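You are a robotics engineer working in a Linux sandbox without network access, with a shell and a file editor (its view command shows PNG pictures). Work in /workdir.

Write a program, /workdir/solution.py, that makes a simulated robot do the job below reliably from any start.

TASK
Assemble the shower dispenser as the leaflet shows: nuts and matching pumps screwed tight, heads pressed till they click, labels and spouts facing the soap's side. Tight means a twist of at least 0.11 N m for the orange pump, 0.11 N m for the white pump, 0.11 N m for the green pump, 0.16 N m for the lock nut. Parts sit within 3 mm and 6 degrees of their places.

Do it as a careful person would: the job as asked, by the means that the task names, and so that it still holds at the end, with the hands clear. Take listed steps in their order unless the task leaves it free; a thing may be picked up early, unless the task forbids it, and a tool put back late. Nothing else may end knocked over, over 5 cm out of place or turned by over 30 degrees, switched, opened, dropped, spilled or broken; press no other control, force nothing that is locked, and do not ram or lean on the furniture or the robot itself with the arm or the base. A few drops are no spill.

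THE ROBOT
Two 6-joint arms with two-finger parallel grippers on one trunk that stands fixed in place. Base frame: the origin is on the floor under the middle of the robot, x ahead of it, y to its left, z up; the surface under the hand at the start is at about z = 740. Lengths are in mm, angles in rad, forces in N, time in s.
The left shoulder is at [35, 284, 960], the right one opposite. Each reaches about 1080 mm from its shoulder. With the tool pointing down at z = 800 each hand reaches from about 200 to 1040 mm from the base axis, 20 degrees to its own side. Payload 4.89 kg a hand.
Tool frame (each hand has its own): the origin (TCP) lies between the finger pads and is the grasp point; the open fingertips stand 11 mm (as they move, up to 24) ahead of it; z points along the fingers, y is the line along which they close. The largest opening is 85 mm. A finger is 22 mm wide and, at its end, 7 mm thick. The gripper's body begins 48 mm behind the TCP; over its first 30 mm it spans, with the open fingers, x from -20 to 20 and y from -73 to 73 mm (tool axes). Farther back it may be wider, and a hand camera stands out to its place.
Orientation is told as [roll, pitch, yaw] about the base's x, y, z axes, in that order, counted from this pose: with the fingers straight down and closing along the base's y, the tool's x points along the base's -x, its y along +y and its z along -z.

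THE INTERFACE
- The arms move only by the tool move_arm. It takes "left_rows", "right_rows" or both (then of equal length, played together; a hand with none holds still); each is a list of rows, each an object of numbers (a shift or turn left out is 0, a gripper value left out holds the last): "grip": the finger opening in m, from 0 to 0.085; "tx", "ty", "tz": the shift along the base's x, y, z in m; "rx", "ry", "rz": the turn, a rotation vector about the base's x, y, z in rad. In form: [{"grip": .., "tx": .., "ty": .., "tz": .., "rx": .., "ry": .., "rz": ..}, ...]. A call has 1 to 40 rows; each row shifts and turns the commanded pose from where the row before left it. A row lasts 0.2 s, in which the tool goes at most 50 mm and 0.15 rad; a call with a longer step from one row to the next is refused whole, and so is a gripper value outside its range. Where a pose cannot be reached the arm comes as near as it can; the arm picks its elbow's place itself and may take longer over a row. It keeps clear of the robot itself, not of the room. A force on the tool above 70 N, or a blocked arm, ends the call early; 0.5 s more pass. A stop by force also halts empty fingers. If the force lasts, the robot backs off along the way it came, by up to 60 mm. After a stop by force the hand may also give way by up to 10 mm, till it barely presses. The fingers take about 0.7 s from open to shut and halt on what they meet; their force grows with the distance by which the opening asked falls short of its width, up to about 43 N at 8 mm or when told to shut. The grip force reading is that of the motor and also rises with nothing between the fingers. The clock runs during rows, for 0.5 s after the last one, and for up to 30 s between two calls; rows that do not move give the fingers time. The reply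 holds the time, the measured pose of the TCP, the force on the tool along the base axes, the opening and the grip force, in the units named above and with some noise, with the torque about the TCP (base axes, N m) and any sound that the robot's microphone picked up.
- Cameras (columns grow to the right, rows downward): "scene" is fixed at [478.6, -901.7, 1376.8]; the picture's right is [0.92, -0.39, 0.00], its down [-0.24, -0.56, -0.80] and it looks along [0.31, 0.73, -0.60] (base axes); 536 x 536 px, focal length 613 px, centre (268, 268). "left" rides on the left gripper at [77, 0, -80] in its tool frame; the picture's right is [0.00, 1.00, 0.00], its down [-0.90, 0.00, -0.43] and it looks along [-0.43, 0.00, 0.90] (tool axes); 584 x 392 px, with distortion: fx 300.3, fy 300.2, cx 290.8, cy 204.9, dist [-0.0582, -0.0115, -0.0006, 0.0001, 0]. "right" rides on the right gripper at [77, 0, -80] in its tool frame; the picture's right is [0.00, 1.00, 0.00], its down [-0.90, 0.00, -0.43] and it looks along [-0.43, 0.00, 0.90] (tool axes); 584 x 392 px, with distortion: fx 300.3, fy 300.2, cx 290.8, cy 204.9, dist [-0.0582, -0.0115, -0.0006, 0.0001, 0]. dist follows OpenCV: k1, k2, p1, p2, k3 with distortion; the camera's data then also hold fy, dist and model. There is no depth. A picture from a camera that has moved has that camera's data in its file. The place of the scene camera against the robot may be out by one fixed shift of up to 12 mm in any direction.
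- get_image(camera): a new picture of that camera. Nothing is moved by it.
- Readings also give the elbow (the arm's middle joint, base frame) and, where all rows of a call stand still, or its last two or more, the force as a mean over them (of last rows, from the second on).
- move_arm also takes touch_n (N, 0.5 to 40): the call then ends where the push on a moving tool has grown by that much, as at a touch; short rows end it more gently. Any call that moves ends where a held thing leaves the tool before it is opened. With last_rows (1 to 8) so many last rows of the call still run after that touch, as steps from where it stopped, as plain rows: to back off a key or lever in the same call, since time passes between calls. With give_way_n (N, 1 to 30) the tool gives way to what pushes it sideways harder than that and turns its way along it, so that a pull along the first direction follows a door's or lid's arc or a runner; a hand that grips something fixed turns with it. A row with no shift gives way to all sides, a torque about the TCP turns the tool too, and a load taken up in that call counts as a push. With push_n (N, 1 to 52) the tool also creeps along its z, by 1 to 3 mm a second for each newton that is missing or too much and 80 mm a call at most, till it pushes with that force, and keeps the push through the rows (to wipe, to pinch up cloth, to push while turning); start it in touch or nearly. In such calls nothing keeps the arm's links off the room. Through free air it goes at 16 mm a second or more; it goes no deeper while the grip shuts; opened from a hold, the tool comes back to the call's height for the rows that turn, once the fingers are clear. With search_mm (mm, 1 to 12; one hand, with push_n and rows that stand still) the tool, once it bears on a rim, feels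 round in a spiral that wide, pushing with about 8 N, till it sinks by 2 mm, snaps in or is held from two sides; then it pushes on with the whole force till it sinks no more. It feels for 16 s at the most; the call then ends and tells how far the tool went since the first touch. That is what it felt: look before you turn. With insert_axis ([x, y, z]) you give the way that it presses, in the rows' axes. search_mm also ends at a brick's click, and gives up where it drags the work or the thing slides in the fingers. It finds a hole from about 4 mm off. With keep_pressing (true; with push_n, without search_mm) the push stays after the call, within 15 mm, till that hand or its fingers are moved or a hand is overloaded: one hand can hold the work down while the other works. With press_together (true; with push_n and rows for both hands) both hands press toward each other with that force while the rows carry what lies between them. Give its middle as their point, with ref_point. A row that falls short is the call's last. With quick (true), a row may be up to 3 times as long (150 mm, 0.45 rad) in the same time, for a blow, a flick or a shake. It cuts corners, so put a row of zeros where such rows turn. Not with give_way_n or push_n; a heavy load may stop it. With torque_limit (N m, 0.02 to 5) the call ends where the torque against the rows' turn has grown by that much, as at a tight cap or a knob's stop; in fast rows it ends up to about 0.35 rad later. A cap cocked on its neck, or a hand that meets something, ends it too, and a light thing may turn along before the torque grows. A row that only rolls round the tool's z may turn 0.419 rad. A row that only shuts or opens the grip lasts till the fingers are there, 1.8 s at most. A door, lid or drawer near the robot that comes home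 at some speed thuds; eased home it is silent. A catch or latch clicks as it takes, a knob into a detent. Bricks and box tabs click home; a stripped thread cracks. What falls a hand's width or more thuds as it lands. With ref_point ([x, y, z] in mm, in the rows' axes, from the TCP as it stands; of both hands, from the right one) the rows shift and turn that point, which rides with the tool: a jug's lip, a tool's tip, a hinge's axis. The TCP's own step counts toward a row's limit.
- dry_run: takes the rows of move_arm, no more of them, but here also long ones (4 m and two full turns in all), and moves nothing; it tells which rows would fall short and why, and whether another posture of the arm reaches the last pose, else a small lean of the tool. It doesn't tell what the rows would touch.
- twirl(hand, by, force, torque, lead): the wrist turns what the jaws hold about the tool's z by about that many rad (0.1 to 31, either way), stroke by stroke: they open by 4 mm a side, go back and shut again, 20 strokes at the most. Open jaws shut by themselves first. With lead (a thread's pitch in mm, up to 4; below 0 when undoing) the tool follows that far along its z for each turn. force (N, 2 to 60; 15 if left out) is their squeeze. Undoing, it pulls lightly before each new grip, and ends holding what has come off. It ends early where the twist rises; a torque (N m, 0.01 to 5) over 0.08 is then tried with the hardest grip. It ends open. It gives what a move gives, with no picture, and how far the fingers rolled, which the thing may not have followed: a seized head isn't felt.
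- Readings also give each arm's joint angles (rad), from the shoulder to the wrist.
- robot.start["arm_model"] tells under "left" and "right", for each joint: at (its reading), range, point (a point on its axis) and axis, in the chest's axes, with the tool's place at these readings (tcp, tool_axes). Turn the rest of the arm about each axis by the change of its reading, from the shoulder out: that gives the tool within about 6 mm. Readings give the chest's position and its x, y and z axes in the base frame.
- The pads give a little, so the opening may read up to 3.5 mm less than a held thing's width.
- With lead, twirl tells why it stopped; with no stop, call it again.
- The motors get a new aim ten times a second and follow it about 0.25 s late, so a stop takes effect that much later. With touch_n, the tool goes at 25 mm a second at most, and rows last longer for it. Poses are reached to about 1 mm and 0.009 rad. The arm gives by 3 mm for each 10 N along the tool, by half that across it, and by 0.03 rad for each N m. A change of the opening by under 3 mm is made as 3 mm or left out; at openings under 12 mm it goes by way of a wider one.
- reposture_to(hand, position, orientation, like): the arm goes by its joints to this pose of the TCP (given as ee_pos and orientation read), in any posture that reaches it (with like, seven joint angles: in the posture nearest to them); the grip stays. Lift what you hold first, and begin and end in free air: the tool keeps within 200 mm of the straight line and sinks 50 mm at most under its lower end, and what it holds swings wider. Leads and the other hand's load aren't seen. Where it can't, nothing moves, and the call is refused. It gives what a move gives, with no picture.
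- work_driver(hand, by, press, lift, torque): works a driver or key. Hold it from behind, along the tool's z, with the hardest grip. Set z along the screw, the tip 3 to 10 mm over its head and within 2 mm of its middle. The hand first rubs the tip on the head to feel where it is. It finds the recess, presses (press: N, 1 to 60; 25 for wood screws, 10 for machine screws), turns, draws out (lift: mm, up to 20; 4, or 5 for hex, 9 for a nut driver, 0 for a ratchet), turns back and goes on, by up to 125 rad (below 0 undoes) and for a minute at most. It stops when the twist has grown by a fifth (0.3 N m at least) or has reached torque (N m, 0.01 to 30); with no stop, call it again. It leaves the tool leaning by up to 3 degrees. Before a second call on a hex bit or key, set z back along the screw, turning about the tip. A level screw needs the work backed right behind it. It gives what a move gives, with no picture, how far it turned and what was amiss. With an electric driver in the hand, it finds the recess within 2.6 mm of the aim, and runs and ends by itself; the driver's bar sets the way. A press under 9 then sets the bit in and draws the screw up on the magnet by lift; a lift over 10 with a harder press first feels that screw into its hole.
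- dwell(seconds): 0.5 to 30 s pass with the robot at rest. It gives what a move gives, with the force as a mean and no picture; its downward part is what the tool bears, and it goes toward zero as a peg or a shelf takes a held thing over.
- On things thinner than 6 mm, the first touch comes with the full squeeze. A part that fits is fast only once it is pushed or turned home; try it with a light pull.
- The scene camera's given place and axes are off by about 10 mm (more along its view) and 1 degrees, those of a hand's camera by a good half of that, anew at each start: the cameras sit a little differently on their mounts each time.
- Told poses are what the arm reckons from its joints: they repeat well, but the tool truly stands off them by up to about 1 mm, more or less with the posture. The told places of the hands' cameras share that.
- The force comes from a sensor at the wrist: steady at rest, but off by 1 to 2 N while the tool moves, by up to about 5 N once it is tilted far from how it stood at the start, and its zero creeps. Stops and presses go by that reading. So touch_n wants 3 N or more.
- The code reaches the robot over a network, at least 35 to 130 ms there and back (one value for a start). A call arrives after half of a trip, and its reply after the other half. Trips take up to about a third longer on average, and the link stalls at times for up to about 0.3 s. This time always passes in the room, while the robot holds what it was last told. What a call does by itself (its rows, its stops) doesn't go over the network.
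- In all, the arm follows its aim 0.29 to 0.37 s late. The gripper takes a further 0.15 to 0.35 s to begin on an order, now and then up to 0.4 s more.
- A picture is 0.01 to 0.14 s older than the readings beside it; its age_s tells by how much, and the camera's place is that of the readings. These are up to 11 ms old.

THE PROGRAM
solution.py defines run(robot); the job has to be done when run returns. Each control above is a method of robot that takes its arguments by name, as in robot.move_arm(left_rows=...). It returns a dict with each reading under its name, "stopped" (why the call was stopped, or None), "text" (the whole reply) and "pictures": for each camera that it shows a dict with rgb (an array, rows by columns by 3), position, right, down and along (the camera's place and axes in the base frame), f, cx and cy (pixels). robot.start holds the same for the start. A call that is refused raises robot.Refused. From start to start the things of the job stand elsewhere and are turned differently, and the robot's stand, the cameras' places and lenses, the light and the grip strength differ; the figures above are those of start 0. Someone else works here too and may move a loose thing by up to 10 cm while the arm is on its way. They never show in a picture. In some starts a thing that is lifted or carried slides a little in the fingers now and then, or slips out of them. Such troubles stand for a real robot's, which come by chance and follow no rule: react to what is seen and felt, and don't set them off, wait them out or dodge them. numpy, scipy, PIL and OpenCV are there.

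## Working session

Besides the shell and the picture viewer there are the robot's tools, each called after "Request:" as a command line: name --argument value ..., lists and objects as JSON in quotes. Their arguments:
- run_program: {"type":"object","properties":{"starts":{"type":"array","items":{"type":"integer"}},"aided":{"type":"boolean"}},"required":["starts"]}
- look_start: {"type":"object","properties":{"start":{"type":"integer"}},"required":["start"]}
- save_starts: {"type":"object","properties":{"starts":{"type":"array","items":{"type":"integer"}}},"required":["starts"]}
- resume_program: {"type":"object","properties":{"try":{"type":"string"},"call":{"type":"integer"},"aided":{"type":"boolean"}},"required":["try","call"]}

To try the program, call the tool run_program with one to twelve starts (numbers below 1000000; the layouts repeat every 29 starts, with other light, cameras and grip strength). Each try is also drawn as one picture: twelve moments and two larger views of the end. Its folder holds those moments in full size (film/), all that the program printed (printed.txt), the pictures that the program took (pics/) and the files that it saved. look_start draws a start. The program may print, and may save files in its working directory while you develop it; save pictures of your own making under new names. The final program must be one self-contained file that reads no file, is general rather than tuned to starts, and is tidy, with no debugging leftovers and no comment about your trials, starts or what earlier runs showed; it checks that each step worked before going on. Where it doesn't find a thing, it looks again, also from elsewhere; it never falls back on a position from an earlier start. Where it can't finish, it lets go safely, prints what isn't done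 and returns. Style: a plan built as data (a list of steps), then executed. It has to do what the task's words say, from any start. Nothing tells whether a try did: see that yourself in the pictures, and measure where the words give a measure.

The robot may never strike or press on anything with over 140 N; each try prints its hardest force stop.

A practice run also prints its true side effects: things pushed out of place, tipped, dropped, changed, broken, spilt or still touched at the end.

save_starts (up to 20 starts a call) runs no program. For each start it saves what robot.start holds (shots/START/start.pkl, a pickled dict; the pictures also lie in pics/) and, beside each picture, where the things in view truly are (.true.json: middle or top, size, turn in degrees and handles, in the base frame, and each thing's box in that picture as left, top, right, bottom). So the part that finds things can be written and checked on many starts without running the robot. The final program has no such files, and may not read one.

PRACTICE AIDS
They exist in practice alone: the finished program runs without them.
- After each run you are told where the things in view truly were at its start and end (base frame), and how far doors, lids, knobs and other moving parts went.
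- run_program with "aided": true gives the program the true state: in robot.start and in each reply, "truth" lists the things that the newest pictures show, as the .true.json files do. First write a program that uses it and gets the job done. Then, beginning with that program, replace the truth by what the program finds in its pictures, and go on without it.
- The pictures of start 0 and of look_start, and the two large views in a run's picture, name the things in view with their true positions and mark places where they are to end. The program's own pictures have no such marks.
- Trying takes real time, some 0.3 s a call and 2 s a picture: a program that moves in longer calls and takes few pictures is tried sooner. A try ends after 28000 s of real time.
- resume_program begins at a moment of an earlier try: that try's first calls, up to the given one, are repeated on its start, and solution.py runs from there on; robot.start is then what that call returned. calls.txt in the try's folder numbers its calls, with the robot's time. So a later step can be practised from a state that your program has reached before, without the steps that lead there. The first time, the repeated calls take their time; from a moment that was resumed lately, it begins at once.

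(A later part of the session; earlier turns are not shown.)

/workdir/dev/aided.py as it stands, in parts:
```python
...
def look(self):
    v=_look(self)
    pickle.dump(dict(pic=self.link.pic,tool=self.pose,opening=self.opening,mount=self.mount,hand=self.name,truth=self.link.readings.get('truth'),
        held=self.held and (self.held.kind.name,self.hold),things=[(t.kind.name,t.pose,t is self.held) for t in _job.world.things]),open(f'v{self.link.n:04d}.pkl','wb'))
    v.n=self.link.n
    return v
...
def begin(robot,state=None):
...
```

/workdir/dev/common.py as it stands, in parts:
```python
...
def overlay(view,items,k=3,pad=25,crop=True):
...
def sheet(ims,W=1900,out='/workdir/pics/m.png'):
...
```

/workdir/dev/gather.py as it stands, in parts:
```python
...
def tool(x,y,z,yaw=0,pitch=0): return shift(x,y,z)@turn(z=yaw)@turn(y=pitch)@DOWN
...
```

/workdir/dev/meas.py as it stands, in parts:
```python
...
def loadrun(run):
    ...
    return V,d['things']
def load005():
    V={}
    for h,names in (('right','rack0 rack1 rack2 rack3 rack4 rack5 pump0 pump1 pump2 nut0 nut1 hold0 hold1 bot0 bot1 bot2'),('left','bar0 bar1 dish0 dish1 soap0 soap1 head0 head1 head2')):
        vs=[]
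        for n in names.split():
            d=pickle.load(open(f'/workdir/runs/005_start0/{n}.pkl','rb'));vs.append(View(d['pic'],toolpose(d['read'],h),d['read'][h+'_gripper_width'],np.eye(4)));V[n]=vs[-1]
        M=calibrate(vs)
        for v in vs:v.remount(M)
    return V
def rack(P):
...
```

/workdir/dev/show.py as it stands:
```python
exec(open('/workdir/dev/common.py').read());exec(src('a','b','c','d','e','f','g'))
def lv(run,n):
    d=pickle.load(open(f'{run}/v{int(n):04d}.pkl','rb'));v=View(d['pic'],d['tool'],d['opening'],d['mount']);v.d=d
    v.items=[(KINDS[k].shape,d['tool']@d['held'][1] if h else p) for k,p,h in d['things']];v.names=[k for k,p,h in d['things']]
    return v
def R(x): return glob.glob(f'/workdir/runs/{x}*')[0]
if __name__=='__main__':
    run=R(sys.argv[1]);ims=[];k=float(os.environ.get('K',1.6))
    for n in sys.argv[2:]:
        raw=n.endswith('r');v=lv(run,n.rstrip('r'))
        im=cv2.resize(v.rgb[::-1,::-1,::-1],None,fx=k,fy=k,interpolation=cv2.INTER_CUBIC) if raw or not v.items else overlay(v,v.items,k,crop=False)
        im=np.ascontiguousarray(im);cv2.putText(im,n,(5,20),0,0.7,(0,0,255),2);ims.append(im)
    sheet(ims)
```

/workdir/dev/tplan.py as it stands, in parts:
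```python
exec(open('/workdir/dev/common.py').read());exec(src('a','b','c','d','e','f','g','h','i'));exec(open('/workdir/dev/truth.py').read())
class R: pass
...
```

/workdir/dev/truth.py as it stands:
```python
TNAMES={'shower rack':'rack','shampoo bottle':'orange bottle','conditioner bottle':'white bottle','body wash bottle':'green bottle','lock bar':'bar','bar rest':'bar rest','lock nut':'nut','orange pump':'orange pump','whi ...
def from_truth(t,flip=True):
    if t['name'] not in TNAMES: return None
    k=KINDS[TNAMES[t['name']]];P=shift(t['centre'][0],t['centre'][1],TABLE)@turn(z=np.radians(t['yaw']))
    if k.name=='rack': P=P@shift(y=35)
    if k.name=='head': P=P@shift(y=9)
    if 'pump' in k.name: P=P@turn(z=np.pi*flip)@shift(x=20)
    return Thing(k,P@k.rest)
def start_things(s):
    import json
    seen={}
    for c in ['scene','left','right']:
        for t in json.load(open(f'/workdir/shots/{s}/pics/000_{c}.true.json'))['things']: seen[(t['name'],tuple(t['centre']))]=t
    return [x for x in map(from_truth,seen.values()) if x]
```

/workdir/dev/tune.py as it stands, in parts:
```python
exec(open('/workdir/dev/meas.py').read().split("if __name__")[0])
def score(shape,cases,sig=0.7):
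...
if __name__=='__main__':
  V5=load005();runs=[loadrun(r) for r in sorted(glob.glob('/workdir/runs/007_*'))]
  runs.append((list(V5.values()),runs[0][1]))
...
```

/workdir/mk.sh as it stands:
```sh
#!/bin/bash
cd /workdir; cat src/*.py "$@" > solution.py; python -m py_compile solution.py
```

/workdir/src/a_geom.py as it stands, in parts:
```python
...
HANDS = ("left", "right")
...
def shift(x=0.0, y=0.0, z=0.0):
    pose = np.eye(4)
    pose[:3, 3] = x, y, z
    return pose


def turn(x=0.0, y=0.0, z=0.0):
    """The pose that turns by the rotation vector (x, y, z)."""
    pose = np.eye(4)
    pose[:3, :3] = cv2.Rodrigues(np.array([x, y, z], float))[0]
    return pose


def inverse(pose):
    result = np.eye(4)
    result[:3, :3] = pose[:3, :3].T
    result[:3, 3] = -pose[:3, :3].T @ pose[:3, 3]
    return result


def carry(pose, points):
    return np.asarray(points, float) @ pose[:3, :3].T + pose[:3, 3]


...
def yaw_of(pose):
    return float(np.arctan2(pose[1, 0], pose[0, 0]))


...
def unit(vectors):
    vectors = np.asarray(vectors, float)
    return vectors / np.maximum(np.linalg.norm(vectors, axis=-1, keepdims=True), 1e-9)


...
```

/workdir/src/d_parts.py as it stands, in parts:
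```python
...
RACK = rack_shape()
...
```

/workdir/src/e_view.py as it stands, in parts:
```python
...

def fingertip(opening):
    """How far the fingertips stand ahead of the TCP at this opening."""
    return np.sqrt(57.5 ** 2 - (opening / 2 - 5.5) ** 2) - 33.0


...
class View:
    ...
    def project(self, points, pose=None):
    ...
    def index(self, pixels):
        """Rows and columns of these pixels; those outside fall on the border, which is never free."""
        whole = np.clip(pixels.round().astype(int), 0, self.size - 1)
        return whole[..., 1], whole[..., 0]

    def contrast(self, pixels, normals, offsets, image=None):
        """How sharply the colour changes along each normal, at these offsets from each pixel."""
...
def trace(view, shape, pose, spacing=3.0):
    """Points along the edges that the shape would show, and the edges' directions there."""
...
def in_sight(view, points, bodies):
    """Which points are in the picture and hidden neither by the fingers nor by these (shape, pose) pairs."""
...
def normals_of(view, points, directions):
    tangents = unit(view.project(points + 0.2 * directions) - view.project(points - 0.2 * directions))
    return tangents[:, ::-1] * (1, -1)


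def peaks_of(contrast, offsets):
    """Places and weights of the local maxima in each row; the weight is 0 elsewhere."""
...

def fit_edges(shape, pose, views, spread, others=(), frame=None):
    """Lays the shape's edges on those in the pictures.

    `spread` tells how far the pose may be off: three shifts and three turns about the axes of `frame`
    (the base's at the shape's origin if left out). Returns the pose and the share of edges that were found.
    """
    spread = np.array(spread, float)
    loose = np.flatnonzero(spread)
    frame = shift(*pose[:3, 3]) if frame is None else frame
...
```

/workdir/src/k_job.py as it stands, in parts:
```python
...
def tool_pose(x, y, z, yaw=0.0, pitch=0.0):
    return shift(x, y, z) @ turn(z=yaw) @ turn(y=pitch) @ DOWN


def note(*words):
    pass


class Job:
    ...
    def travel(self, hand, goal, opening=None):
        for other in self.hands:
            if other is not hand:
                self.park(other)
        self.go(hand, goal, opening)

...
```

View /workdir/pics/m.png

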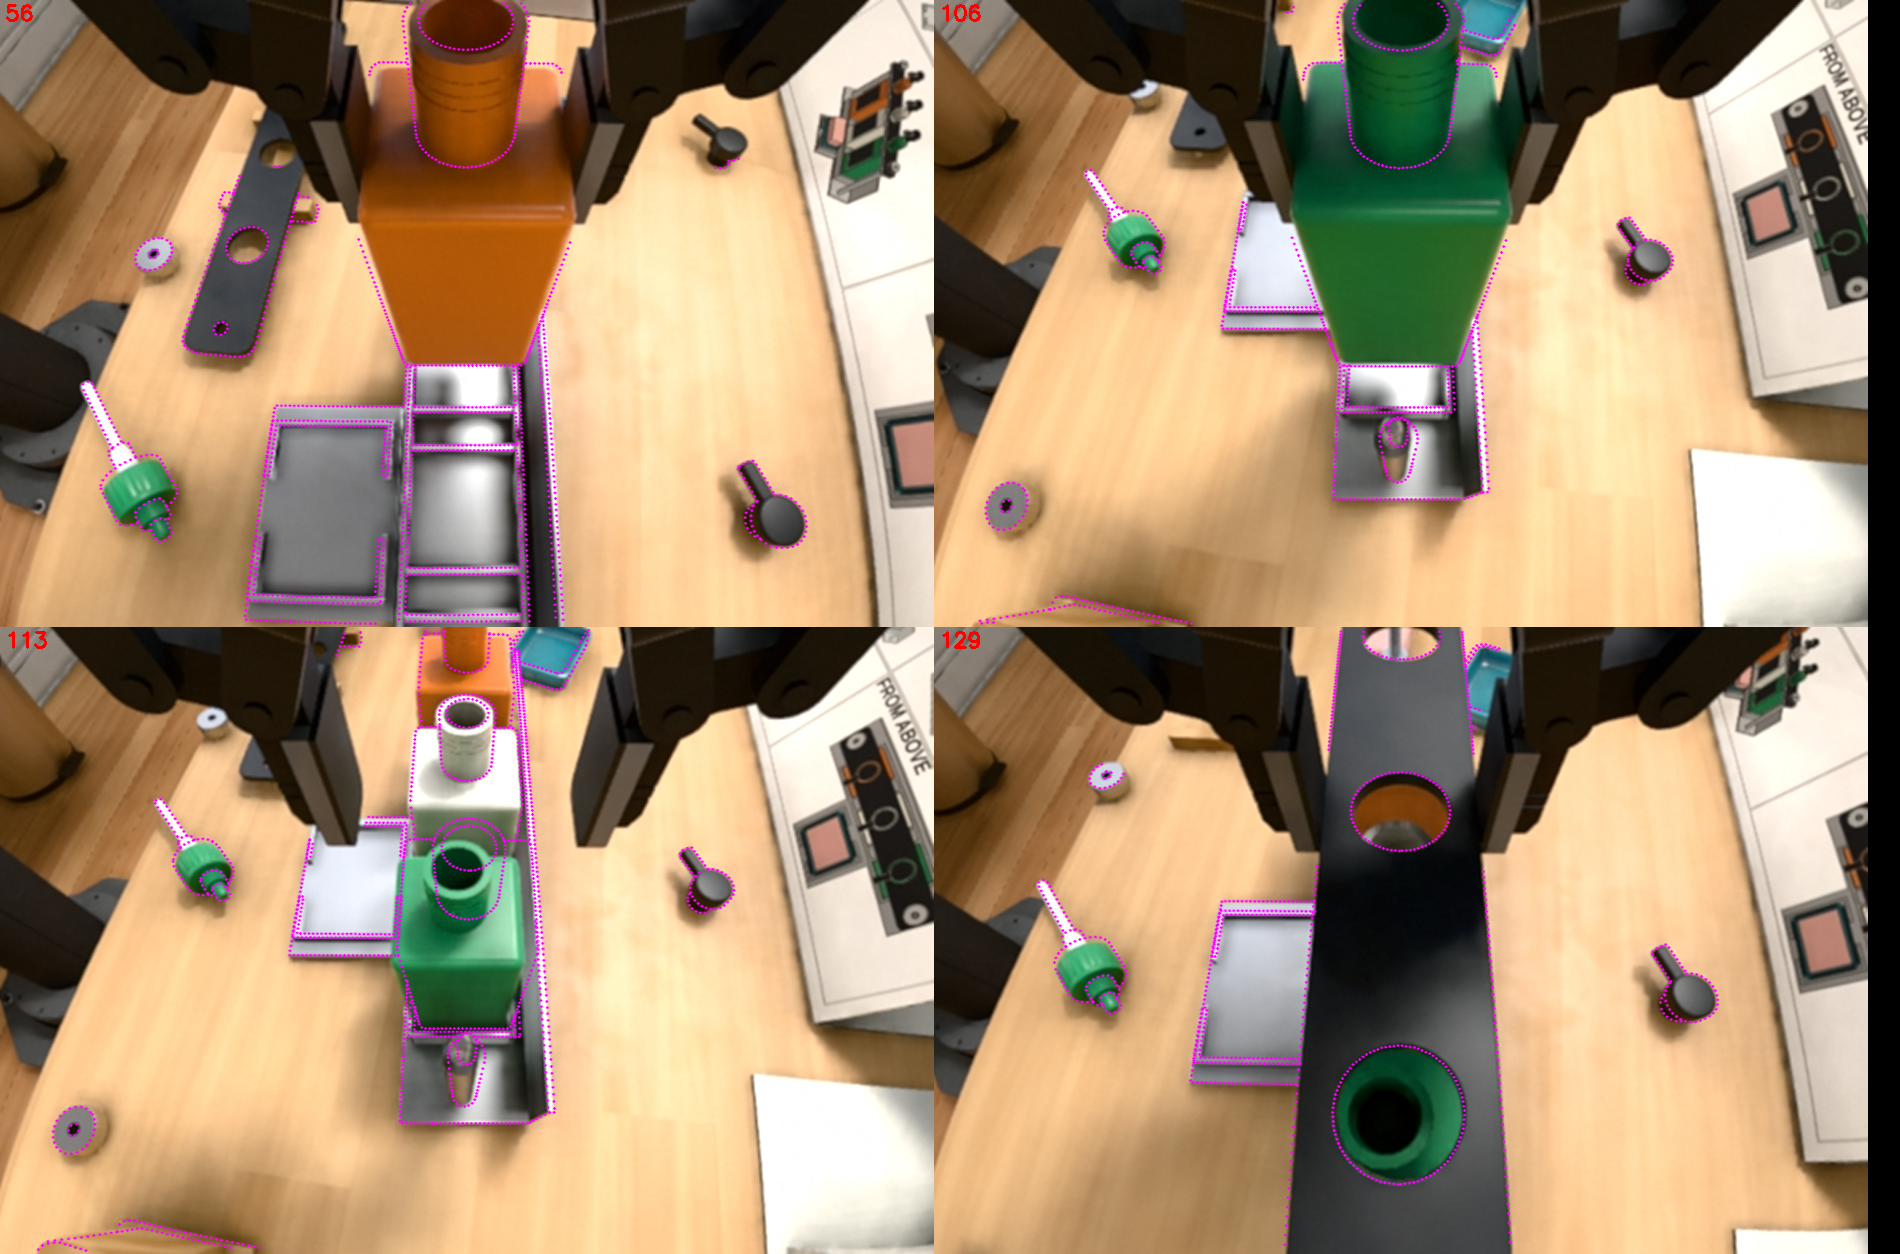

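```bash
cd /workdir; cat > /tmp/z.py <<'E'
exec(open('/workdir/dev/show.py').read().split("if __name__")[0])
run=R('008');ims=[]
for n,(a,b,c,d),k in ((106,(200,0,390,330),4),(113,(210,30,370,300),4),(118,(0,0,1,1),1),(136,(210,0,370,392),3)):
    v=lv(run,n)
    im=cv2.resize(v.rgb[::-1,::-1,::-1][b:d,a:c],None,fx=k,fy=k,interpolation=cv2.INTER_CUBIC);ims.append(im)
sheet(ims)
for n in (63,88,113,129,136):
    print(n,[(t['name'],t['centre'],t['yaw'],t['tilt']) for t in lv(run,n).d['truth'] if 'bottle' in t['name'] or 'rack' in t['name'] or 'bar' in t['name']],lv(run,n).items[lv(run,n).names.index('rack')][1][:3,3],np.degrees(yaw_of(lv(run,n).items[lv(run,n).names.index('rack')][1])))
for n in (56,81,106):
    v=lv(run,n);print([(t['name'],t['centre'],t['yaw'],t['tilt']) for t in v.d['truth'] if t['centre'][2]>850],carry(v.tool@v.d['held'][1],(0,0,63)))
E
python /tmp/z.py
```

```text
63 [('shower rack', [781.0, -106.0, 803.0], -82.0, 0), ('shampoo bottle', [804.0, -31.0, 809.0], -82.0, 0), ('conditioner bottle', [841.0, -534.0, 803.0], 175.0, 0), ('body wash bottle', [792.0, -391.0, 803.0], -164.0, 0), ('lock bar', [662.0, 96.0, 754.0], -87.0, 0), ('bar rest', [662.0, 96.0, 746.0], -87.0, 0)] [ 815.05607871 -100.74875589  740.        ] -82.5027990850647
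88 [('shower rack', [781.0, -106.0, 803.0], -82.0, 0), ('shampoo bottle', [804.0, -31.0, 809.0], -82.0, 0), ('conditioner bottle', [814.0, -102.0, 809.0], -82.0, 0), ('body wash bottle', [792.0, -391.0, 803.0], -164.0, 0), ('lock bar', [662.0, 96.0, 754.0], -87.0, 0), ('bar rest', [662.0, 96.0, 746.0], -87.0, 0)] [ 815.21389432 -100.69345778  740.        ] -82.5519415197328
113 [('shower rack', [781.0, -106.0, 803.0], -82.0, 0), ('shampoo bottle', [804.0, -31.0, 809.0], -82.0, 0), ('conditioner bottle', [814.0, -102.0, 809.0], -82.0, 0), ('body wash bottle', [821.0, -173.0, 809.0], -82.0, 0), ('lock bar', [662.0, 96.0, 754.0], -87.0, 0)] [ 815.1529542  -100.59266359  740.        ] -82.54642474398256
129 [('shower rack', [781.0, -106.0, 803.0], -82.0, 0), ('shampoo bottle', [804.0, -31.0, 809.0], -82.0, 0), ('conditioner bottle', [814.0, -102.0, 809.0], -82.0, 0), ('body wash bottle', [821.0, -173.0, 809.0], -82.0, 0), ('lock bar', [815.0, -101.0, 887.0], -83.0, 0), ('bar rest', [663.0, 96.0, 746.0], -87.0, 0)] [ 815.1529542  -100.59266359  740.        ] -82.54642474398256
136 [('shower rack', [781.0, -106.0, 803.0], -82.0, 0), ('shampoo bottle', [804.0, -31.0, 809.0], -82.0, 0), ('conditioner bottle', [813.0, -102.0, 809.0], -82.0, 0), ('body wash bottle', [821.0, -173.0, 809.0], -82.0, 0), ('lock bar', [817.0, -102.0, 868.0], -83.0, 44), ('bar rest', [663.0, 96.0, 746.0], -87.0, 0)] [ 815.23182673 -101.2047492   740.        ] -82.77107225032306
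[('shampoo bottle', [805.0, -30.0, 883.0], -83.0, 0)] [804.6        -29.5        884.05634776]
[('conditioner bottle', [815.0, -102.0, 884.0], -83.0, 1)] [ 815.13762349 -100.29076425  883.85684864]
[('body wash bottle', [825.0, -172.0, 885.0], -83.0, 0)] [ 824.608833   -171.96852027  883.85641684]
```

View /workdir/pics/m.png

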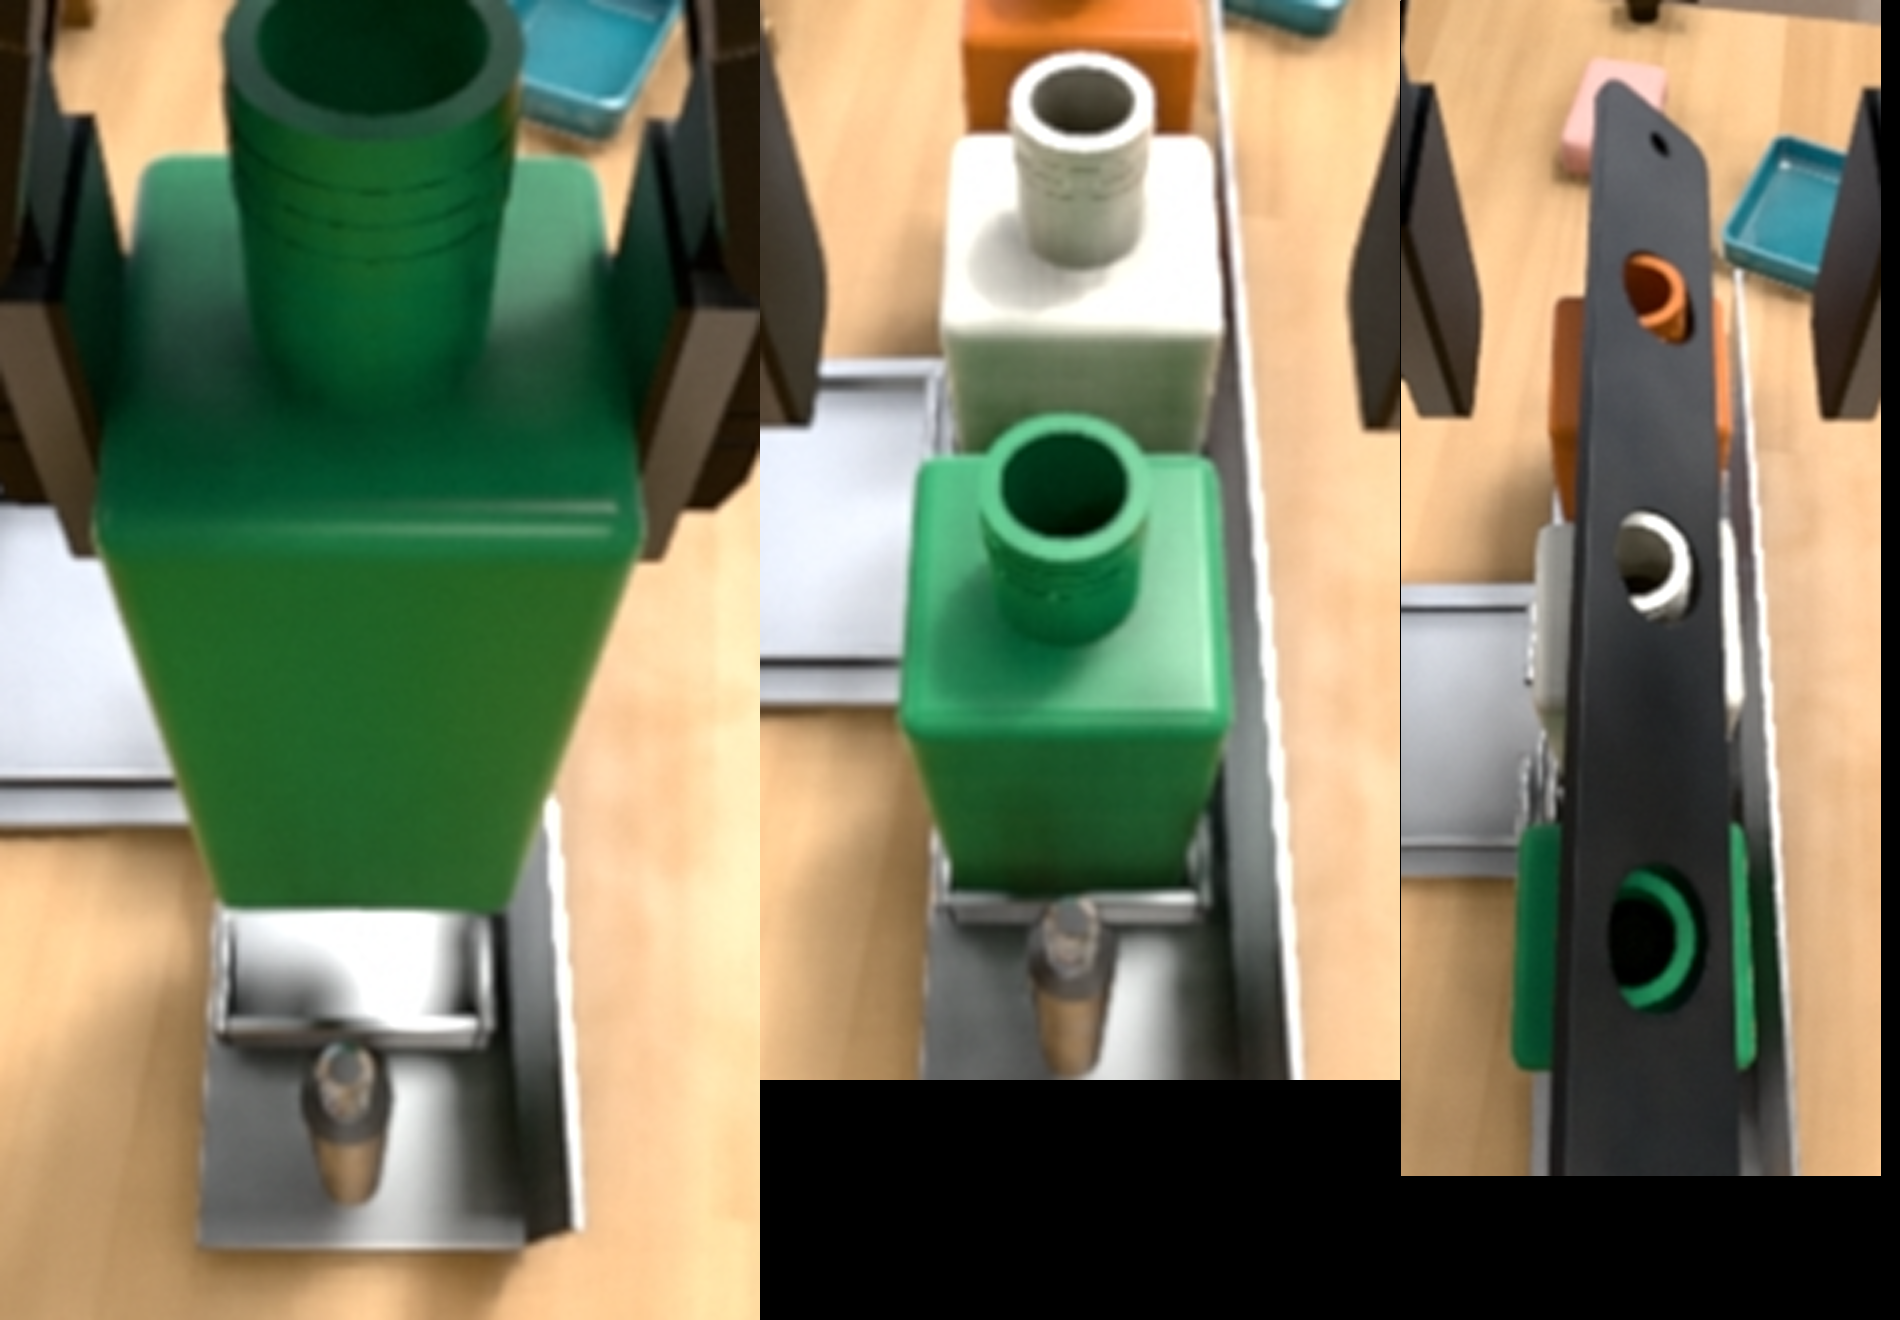

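```bash
cd /workdir; cat > /tmp/z.py <<'E'
exec(open('/workdir/dev/show.py').read().split("if __name__")[0]);exec(open('/workdir/dev/truth.py').read())
exec(open('/workdir/dev/meas.py').read().split('def load005')[0].split('\n',1)[1])
for run in sorted(glob.glob('/workdir/runs/007_*')):
    V,T=loadrun(run);D=[]
    th=[x for x in map(from_truth,T) if x and 'pump' not in x.kind.name]
    for t in th:
        out=[]
        for h in HANDS:
            P,q=fit_edges(t.kind.shape,t.pose,[v for v in V if v.hand==h],(2,2,0,0,0,0.03),[(o.kind.shape,o.pose) for o in th if o is not t])
            out.append((P-t.pose)[:2,3] if q>0.6 else (np.nan,np.nan))
        if t.kind.name=='rack': print(run[-7:],'rack',np.round(out,2).tolist())
        else: D.append(out)
    print('   others mean',np.nanmean(D,0).round(2).tolist(),'sd',np.nanstd(D,0).round(2).tolist())
run=R('008');ims=[]
for n,(a,b,c,d),k in ((56,(140,210,370,392),6),(81,(200,210,370,392),6)):
    v=lv(run,n);i=v.names.index('rack');P,q=fit_edges(RACK,v.items[i][1],[v],(2,2,0,0,0,.02),v.items[:i]+v.items[i+1:]);v.items[i]=(RACK,P)
    ims.append(overlay(v,v.items,k,crop=False)[b*k:d*k,a*k:c*k])
    break
ims.append(cv2.resize(v.rgb[::-1,::-1,::-1][b:d,240:350],None,fx=4,fy=4,interpolation=cv2.INTER_CUBIC))
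sheet(ims)
E
export OMP_NUM_THREADS=1 OPENBLAS_NUM_THREADS=1; python /tmp/z.py
```

```text
start29 rack [[-2.49, -0.19], [-2.53, -0.6]]
   others mean [[0.28, 0.37], [0.23, -0.07]] sd [[0.29, 0.69], [0.33, 0.59]]
start30 rack [[-0.63, -0.26], [-2.52, -0.86]]
   others mean [[2.17, -0.65], [0.04, -1.44]] sd [[0.59, 0.37], [0.28, 0.8]]
start31 rack [[-2.69, -1.57], [-1.64, 0.26]]
   others mean [[-0.11, -1.74], [0.54, -0.1]] sd [[0.46, 0.7], [0.3, 0.25]]
start36 rack [[-2.03, 0.28], [-0.75, 1.4]]
   others mean [[0.61, -0.34], [1.24, 0.97]] sd [[0.39, 0.37], [0.48, 0.74]]
```

View /workdir/pics/m.png

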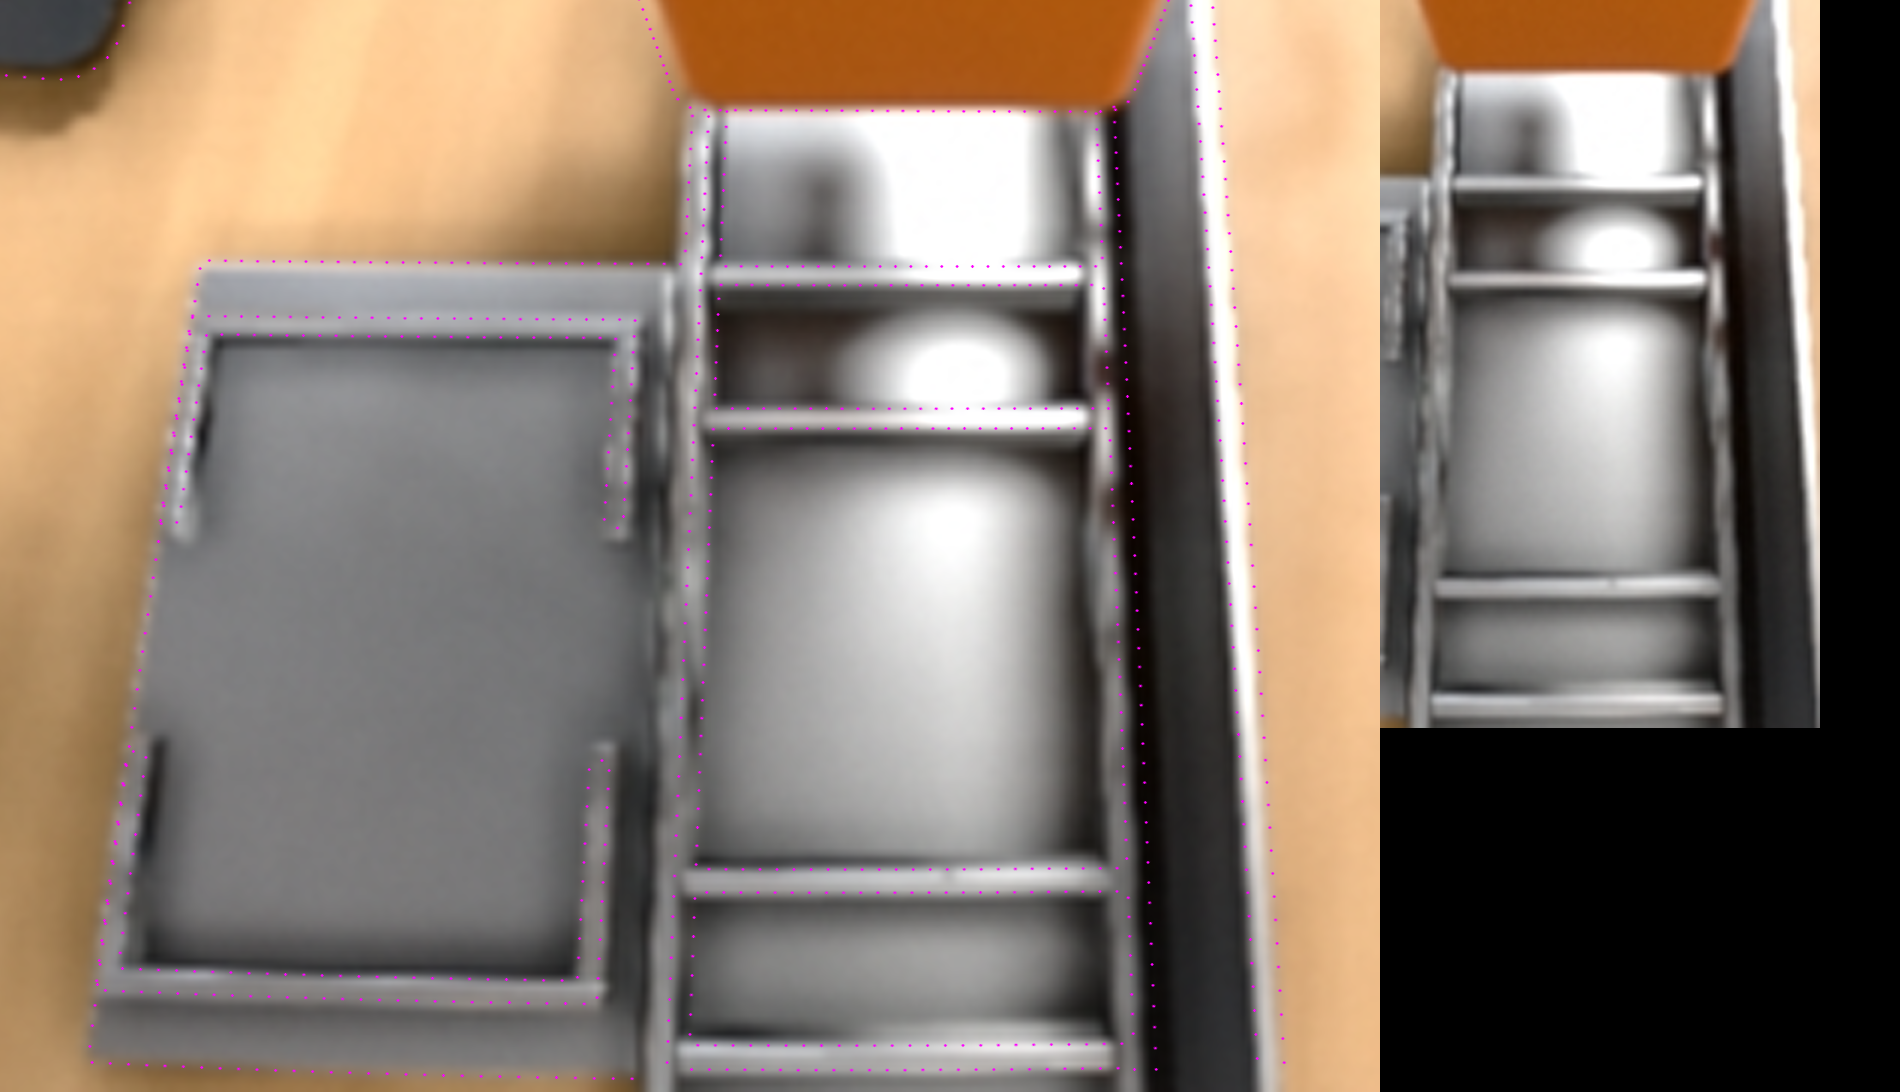

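```bash
cd /workdir; python - <<'E'
s=open('src/e_view.py').read()
s=s[:s.index('def fit_edges')]+'''def best_step(slope, places, weights, offsets, so_far, search):
    """The change of pose that brings most edge points onto peaks, and the share of points that it brings there.

    `slope` tells by how many pixels each point moves for each part of the change.
    """
    rows, starts = np.arange(len(slope)), np.zeros((1, slope.shape[1]))

    def pulls(step, width):
        return weights * np.exp(-0.5 * ((places - (slope @ step)[:, None]) / width) ** 2)

    def refined(step):
        for width in (1.3, 1.0, 1.0, 0.8, 0.7, 0.7):
            pull = pulls(step, width)
            best = pull.argmax(1)
            weighted = slope * pull[rows, best][:, None] * EDGE_WEIGHT
            step = np.linalg.solve(weighted.T @ slope + np.eye(len(step)), weighted.T @ places[rows, best] - so_far)
        return step

    if search:
        profile = ndimage.gaussian_filter1d(ndimage.maximum_filter1d(weights, 3), 1.5, mode="constant")
        tries = np.vstack([starts, np.random.default_rng(0).normal(size=(1500, slope.shape[1]))])
        some = rows[::len(rows) // 800 + 1]
        columns = ((tries @ slope[some].T - offsets[1]) * 2).round().astype(int).clip(0, profile.shape[1] - 1)
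        starts = np.vstack([starts, tries[np.argsort(-profile[some, columns].sum(1))[:8]]])
    step = max(map(refined, starts),
               key=lambda step: EDGE_WEIGHT * pulls(step, 0.7).max(1).sum() - ((so_far + step) ** 2).sum() / 2)
    return step, float((pulls(step, 1.0) > 0.6 * weights.clip(0.3)).any(1).mean())


def fit_edges(shape, pose, views, spread, others=(), frame=None):
    """Lays the shape's edges on those in the pictures.

    `spread` tells how far the pose may be off: three shifts and three turns about the axes of `frame`
    (the base's at the shape's origin if left out). Returns the pose and the share of edges that were found.
    """
    spread = np.array(spread, float)
    loose = np.flatnonzero(spread)
    frame = shift(*pose[:3, 3]) if frame is None else frame
    total = np.zeros(len(loose))
    start, share = pose, 0.0

    def moved(amounts):
        full = np.zeros(6)
        full[loose] = amounts * spread[loose]
        return frame @ shift(*full[:3]) @ turn(*full[3:]) @ inverse(frame)

    for reach, search in ((16, True), (4, False), (3, False)):
        offsets = np.arange(-reach, reach + 0.1, 0.5)
        slopes, contrasts = [], []
        for view in views:
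            points, directions = trace(view, shape, pose)
            seen = in_sight(view, points, [(shape, pose), *others])
            if seen.sum() < 6:
                continue
            points, directions = points[seen], directions[seen]
            pixels, normals = view.project(points), normals_of(view, points, directions)
            slopes.append(np.stack([((view.project(carry(moved(0.01 * e), points)) - pixels) * normals).sum(1) * 100
                                    for e in np.eye(len(loose))], 1))
            contrasts.append(view.contrast(pixels, normals, offsets))
        if not slopes:
            return pose, 0.0
        step, share = best_step(np.vstack(slopes), *peaks_of(np.vstack(contrasts), offsets), offsets, total, search)
        total += step
        pose = moved(total) @ start
    return pose, share
'''
s=s.replace('def fingertip(','EDGE_WEIGHT = 0.3  # neighbouring edge points err alike, so each counts for less than one\n\n\ndef fingertip(',1)
open('src/e_view.py','w').write(s)
s=open('dev/truth.py').read().replace('shift(y=35)','shift(y=33)');open('dev/truth.py','w').write(s)
E
cat > /tmp/z.py <<'E'
exec(open('/workdir/dev/show.py').read().split("if __name__")[0]);exec(open('/workdir/dev/truth.py').read())
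run=R('008')
for n in (7,10,15,22,24,26,28,30,32,34,56,63,81,88,106,113,129):
    if not os.path.exists(f'{run}/v{n:04d}.pkl'): continue
    v=lv(run,n)
    if 'rack' not in v.names: continue
    i=v.names.index('rack');out=[]
    for d in ((0,0,0),(2.5,0,0),(-2.5,2.5,0.01),(0,-2.5,-0.01)):
        t0=time.time();P,q=fit_edges(RACK,shift(814+d[0],-101+d[1],740)@turn(z=np.radians(-82.4)+d[2]),[v],(2,2,0,0,0,.015),v.items[:i]+v.items[i+1:])
        out.append(f'{P[0,3]:.2f} {P[1,3]:.2f} {np.degrees(yaw_of(P)):.2f} {q:.2f}')
    print(n,' | '.join(out),f'{time.time()-t0:.2f}s')
E
export OMP_NUM_THREADS=1 OPENBLAS_NUM_THREADS=1; python /tmp/z.py; cat dev/tune.py | head -60
```

```text
56 815.05 -100.75 -82.50 0.78 | 815.07 -100.74 -82.50 0.78 | 815.04 -100.73 -82.49 0.78 | 815.06 -100.76 -82.52 0.79 0.06s
63 814.92 -100.49 -82.36 0.73 | 814.95 -100.48 -82.35 0.73 | 812.60 -100.77 -82.28 0.74 | 812.60 -100.80 -82.30 0.75 0.07s
81 815.20 -100.70 -82.56 0.81 | 815.22 -100.70 -82.57 0.81 | 815.15 -100.68 -82.52 0.80 | 815.21 -100.72 -82.58 0.80 0.06s
88 814.67 -100.67 -82.41 0.73 | 814.68 -100.67 -82.41 0.73 | 814.66 -100.65 -82.40 0.73 | 814.67 -100.68 -82.42 0.73 0.07s
106 815.12 -100.59 -82.52 0.76 | 815.20 -100.59 -82.55 0.78 | 815.01 -100.58 -82.46 0.75 | 815.19 -100.62 -82.55 0.77 0.05s
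113 814.85 -100.60 -82.44 0.75 | 814.86 -100.59 -82.44 0.75 | 814.83 -100.56 -82.43 0.75 | 814.85 -100.62 -82.45 0.74 0.06s
129 815.52 -103.16 -82.44 0.86 | 818.19 -103.06 -82.62 0.85 | 815.12 -100.59 -82.34 0.80 | 815.54 -103.59 -82.74 0.86 0.04s
exec(open('/workdir/dev/meas.py').read().split("if __name__")[0])
def score(shape,cases,sig=0.7):
    tot=[];off=np.arange(-3,3.1,0.5)
    for pose,views in cases:
        for v in views:
            p,d=trace(v,shape,pose,2.0);s=in_sight(v,p,[(shape,pose)])
            if s.sum()<5: continue
            p,d=p[s],d[s];pl,w=peaks_of(v.contrast(v.project(p),normals_of(v,p,d),off),off)
            tot.append((w*np.exp(-0.5*(pl/sig)**2)).max(1))
    return np.concatenate(tot).mean()
def tune(make,P,cases,spread,keys=None,rounds=((2,1.0,1.2),(2,0.5,0.8),(2,0.25,0.7))):
    for n,st,sig in rounds:
        sh=make(P);cases=[(fit_edges(sh,p,v,spread)[0],v) for p,v in cases]
        for k in keys or P:
            vals=P[k]+np.arange(-n,n+1)*st;sc=[]
            for a in vals:
                try: sc.append(score(make({**P,k:a}),cases,sig))
                except Exception as e: sc.append(0)
            P[k]=float(vals[np.argmax(sc)])
        print({k:round(v,2) for k,v in P.items()},round(score(make(P),cases),3),flush=True)
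    sh=make(P)
    return P,[(fit_edges(sh,p,v,spread)[0],v) for p,v in cases]
def near(V,c,dist):
    return [v for v in V if np.linalg.norm(v.eye-c)<dist and v.free[v.index(v.project(np.array(c,float)))]]
def rack(P):
    g=type('g',(),P);h=g.pw/2;f=-g.tf;b0=g.wb-g.wt
    so=[Solid(280,g.pw,0,g.pt,traced=False),Solid(280,g.wt,g.pt,g.wh,y=g.wb-g.wt/2,traced=False),Solid(g.tw,g.tf-h,0,g.pt,y=(f-h)/2,traced=False)]
    cu=[np.array([(-140,b0,g.pt),(-140,-h,g.pt),(-g.tw/2,-h,g.pt),(-g.tw/2,f,g.pt),(g.tw/2,f,g.pt),(g.tw/2,-h,g.pt),(140,-h,g.pt),(140,b0,g.pt)]),outline(280,g.wt,0,g.wh,0,g.wb-g.wt/2)]
    L=2*g.pitch+g.pin+2*g.pwall;W=g.pin+2*g.pwall
    cu.append(outline(L,W,0,g.ph))
    for s in(-1,1):
        so+=[cylinder(g.pd,g.pt,g.psh,x=s*g.px),cylinder(g.sd,g.psh,g.st,x=s*g.px),Solid(L,g.pwall,g.pt,g.ph,y=s*(g.pin+g.pwall)/2,traced=False)]
        cu.append(np.array([(s*140,b0,g.pt),(s*140,b0,g.wh)]))
        cu.append(outline(2*0+g.pitch-g.pin-2*g.pwall,g.pin,0,g.ph,s*g.pitch/2))
        a,b=g.lx/2,g.ly/2;w=g.lw
        cu.append(np.array([(s*x,g.ty+y,g.lh) for x,y in [(g.lg,b),(a,b),(a,-b),(g.lg,-b),(g.lg,-b-w),(a+w,-b-w),(a+w,b+w),(g.lg,b+w),(g.lg,b)]]))
    for k in(-1,0,1):
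        cu.append(outline(g.pin,g.pin,0,g.ph,k*g.pitch))
        for s in(-1,1): so.append(Solid(g.pwall,g.pin,g.pt,g.ph,x=k*g.pitch+s*(g.pin+g.pwall)/2,traced=False))
    return Shape(so,cu)
def bar(P):
    g=type('g',(),P)
    return Shape([Solid(g.L,g.W,0,5,corner=g.c)],[ring(g.hd,5,k*g.pitch) for k in(-1,0,1)]+[ring(g.sd,5,k*g.px) for k in(-1,1)])
def bottle(P):
    g=type('g',(),P)
    return Shape([Solid(g.W,g.W,0,g.sh,corner=g.c,edge=min(g.e,g.c)),cylinder(g.nd,g.sh,g.top)],[ring(g.bore,g.top)])
def nut(P):
    g=type('g',(),P); return Shape([cylinder(g.d,0,g.h,traced=False)],[ring(g.d,g.h),ring(g.bore,g.h)])
def head(P):
    g=type('g',(),P); return Shape([cylinder(g.d,g.z0,g.top,edge=1.5),cylinder(g.sk,0,g.z0),Solid(g.sw,g.sl-8,g.s0,g.s1,y=-(g.sl+8)/2,corner=1,edge=1)])
def dish(P):
    g=type('g',(),P); return Shape([Solid(g.L,g.W,0,g.h,corner=g.c)],[outline(g.L-2*g.w,g.W-2*g.w,max(g.c-g.w,0),g.h),outline(g.L,g.W,g.c,g.h)])
def soap(P):
    g=type('g',(),P); return Shape([Solid(g.L,g.W,0,g.h,corner=g.c,edge=min(g.e,g.c))])
def pump(P):
    g=type('g',(),P); return Shape([cylinder(g.cd,-g.ch/2,g.ch/2,edge=1),cylinder(g.nd,g.ch/2,g.n1),cylinder(g.sd,g.n1,g.top,edge=1),cylinder(g.bd,-g.b0,-g.ch/2),cylinder(g.td,-g.tl,-g.b0)])
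def holder(P):
    g=type('g',(),P); return Shape([Solid(g.L,g.W,g.z0,74,corner=g.c),Solid(g.bl,g.bw,0,g.bh,corner=2)]+[Solid(g.ww,g.wd,g.bh,g.z0,x=s*g.wx) for s in(-1,1)],[ring(g.hd,74,k*g.pitch) for k in(-1,0,1)])
if __name__=='__main__':
  V5=load005();runs=[loadrun(r) for r in sorted(glob.glob('/workdir/runs/007_*'))]
```

```bash
cd /workdir; cat > dev/ortho.py <<'E'
def ortho(v,P,z,x0,x1,y0,y1,k=8,axis='z',grid=10):
    xs=np.arange(x0,x1,1/k);ys=np.arange(y1,y0,-1/k);X,Y=np.meshgrid(xs,ys);Z=np.full_like(X,z)
    pts=np.stack({'z':(X,Y,Z),'y':(X,Z,Y),'x':(Z,X,Y)}[axis],-1)
    uv=v.project(carry(P,pts)).astype(np.float32);im=cv2.remap(v.rgb[:,:,::-1],uv,None,cv2.INTER_CUBIC)
    im=np.ascontiguousarray(im)
    for x in range(int(np.ceil(x0/grid)*grid),int(x1),grid):
        for y in range(int(np.ceil(y0/grid)*grid),int(y1),grid): cv2.circle(im,(int(round((x-x0)*k)),int(round((y1-y)*k))),1,(0,0,255),-1)
        cv2.putText(im,str(x),(int((x-x0)*k)-8,12),0,0.4,(255,0,0),1)
    for y in range(int(np.ceil(y0/grid)*grid),int(y1),grid): cv2.putText(im,str(y),(0,int((y1-y)*k)+4),0,0.4,(255,0,0),1)
    return im
E
cat > /tmp/z.py <<'E'
exec(open('/workdir/dev/show.py').read().split("if __name__")[0]);exec(open('/workdir/dev/ortho.py').read())
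exec(open('/workdir/dev/meas.py').read().split('def rack(')[0].split('\n',1)[1])
V=load005();vs=[V[f'rack{i}'] for i in range(6)]
P,q=fit_edges(RACK,shift(813,-101,740)@turn(z=np.radians(-82.4)),vs,(1,1,0,0,0,.01));print(P[:3,3],np.degrees(yaw_of(P)),q)
for v in vs: print(carry(inverse(P),v.eye).round())
pickle.dump((P,vs),open('/tmp/rack.pkl','wb'))
sheet([cv2.resize(v.rgb[::-1,::-1,::-1],None,fx=1.08,fy=1.08,interpolation=cv2.INTER_CUBIC) for v in vs])
E
export OMP_NUM_THREADS=1 OPENBLAS_NUM_THREADS=1; python /tmp/z.py
```

```text
[ 813.91158961 -101.32903793  740.        ] -82.47977227196345 0.7492293744333636
[ 16. -63. 315.]
[ -14. -146.  277.]
[ -28. -244.  193.]
[  -5. -142.  172.]
[ 105. -149.  229.]
[ 154. -119.  273.]
```

View /workdir/pics/m.png

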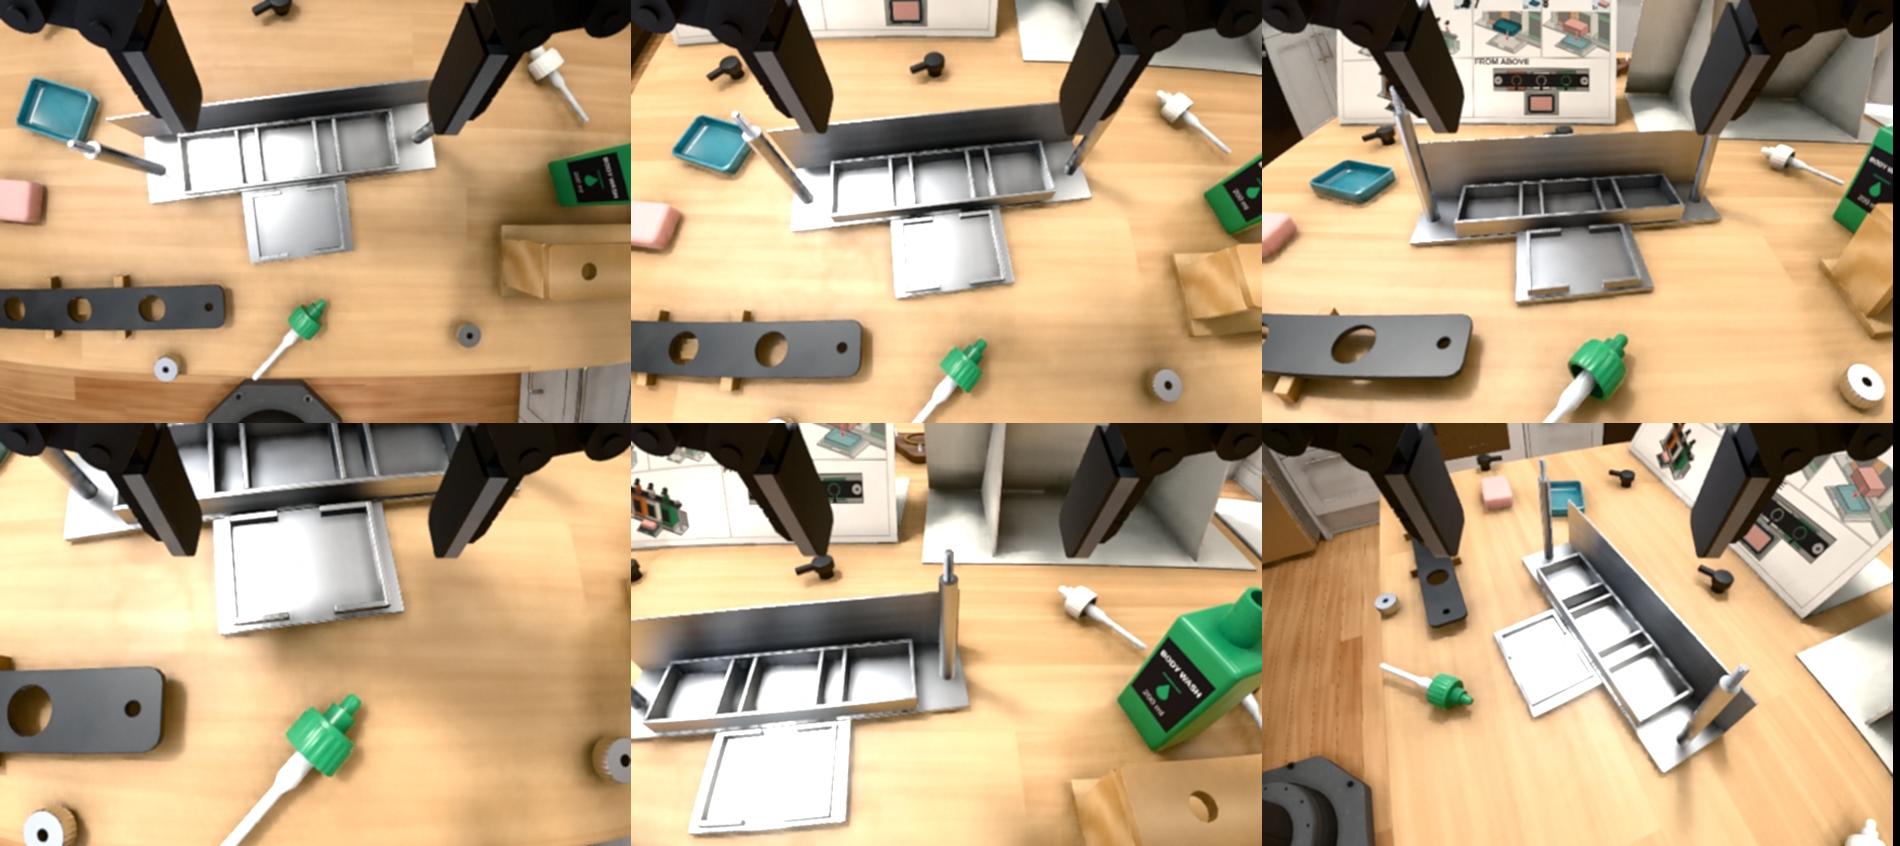

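```bash
cd /workdir; python - <<'E'
s=open('src/k_job.py').read()
s=s.replace('''def note(''','''def aimed(point, away, yaw, pitch):
    """The tool's pose that shows the point from this far away, clear of the fingers."""
    return tool_pose(*point, yaw, pitch) @ shift(*-(np.array([77, 0, -80]) + away * unit([-0.35, 0, 0.94])))


def note(''',1)
open('src/k_job.py','w').write(s)
E
cat > dev/x2.py <<'E'
def run(robot):
    job=begin(robot,'/workdir/runs/008_start0/s0034.pkl');h=job.hands[1];P=job.rack.pose;y0=yaw_of(P)
    for (x,y,z,d,yaw,pitch) in [(-72,0,20,200,0,0.36),(0,0,20,170,0,0.36),(72,0,20,190,0,0.36),(0,-68,6,170,0,0.36),(0,-68,6,160,180,0.2),(0,0,20,170,180,0.36),(-72,0,20,200,180,0.1),(72,0,20,200,180,0.36),
                                (0,10,30,190,90,0.36),(-90,10,30,220,90,0.2),(90,10,30,220,90,0.2),(0,10,30,220,-90,0.3),(90,10,30,230,-90,0.1),(60,10,30,230,-70,0.0),(126,0,100,170,0,-0.3),(126,0,100,170,90,-0.3),(-126,0,100,170,130,-0.3),(126,0,100,170,-60,0)]:
        try:
            job.travel(h,aimed(carry(P,(x,y,z)),d,y0+np.radians(yaw),pitch));h.look()
        except Failed as e: note('skip',x,y,yaw,e)
E
./mk.sh dev/truth.py dev/aided.py dev/x2.py
```

```text
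(no output)
```

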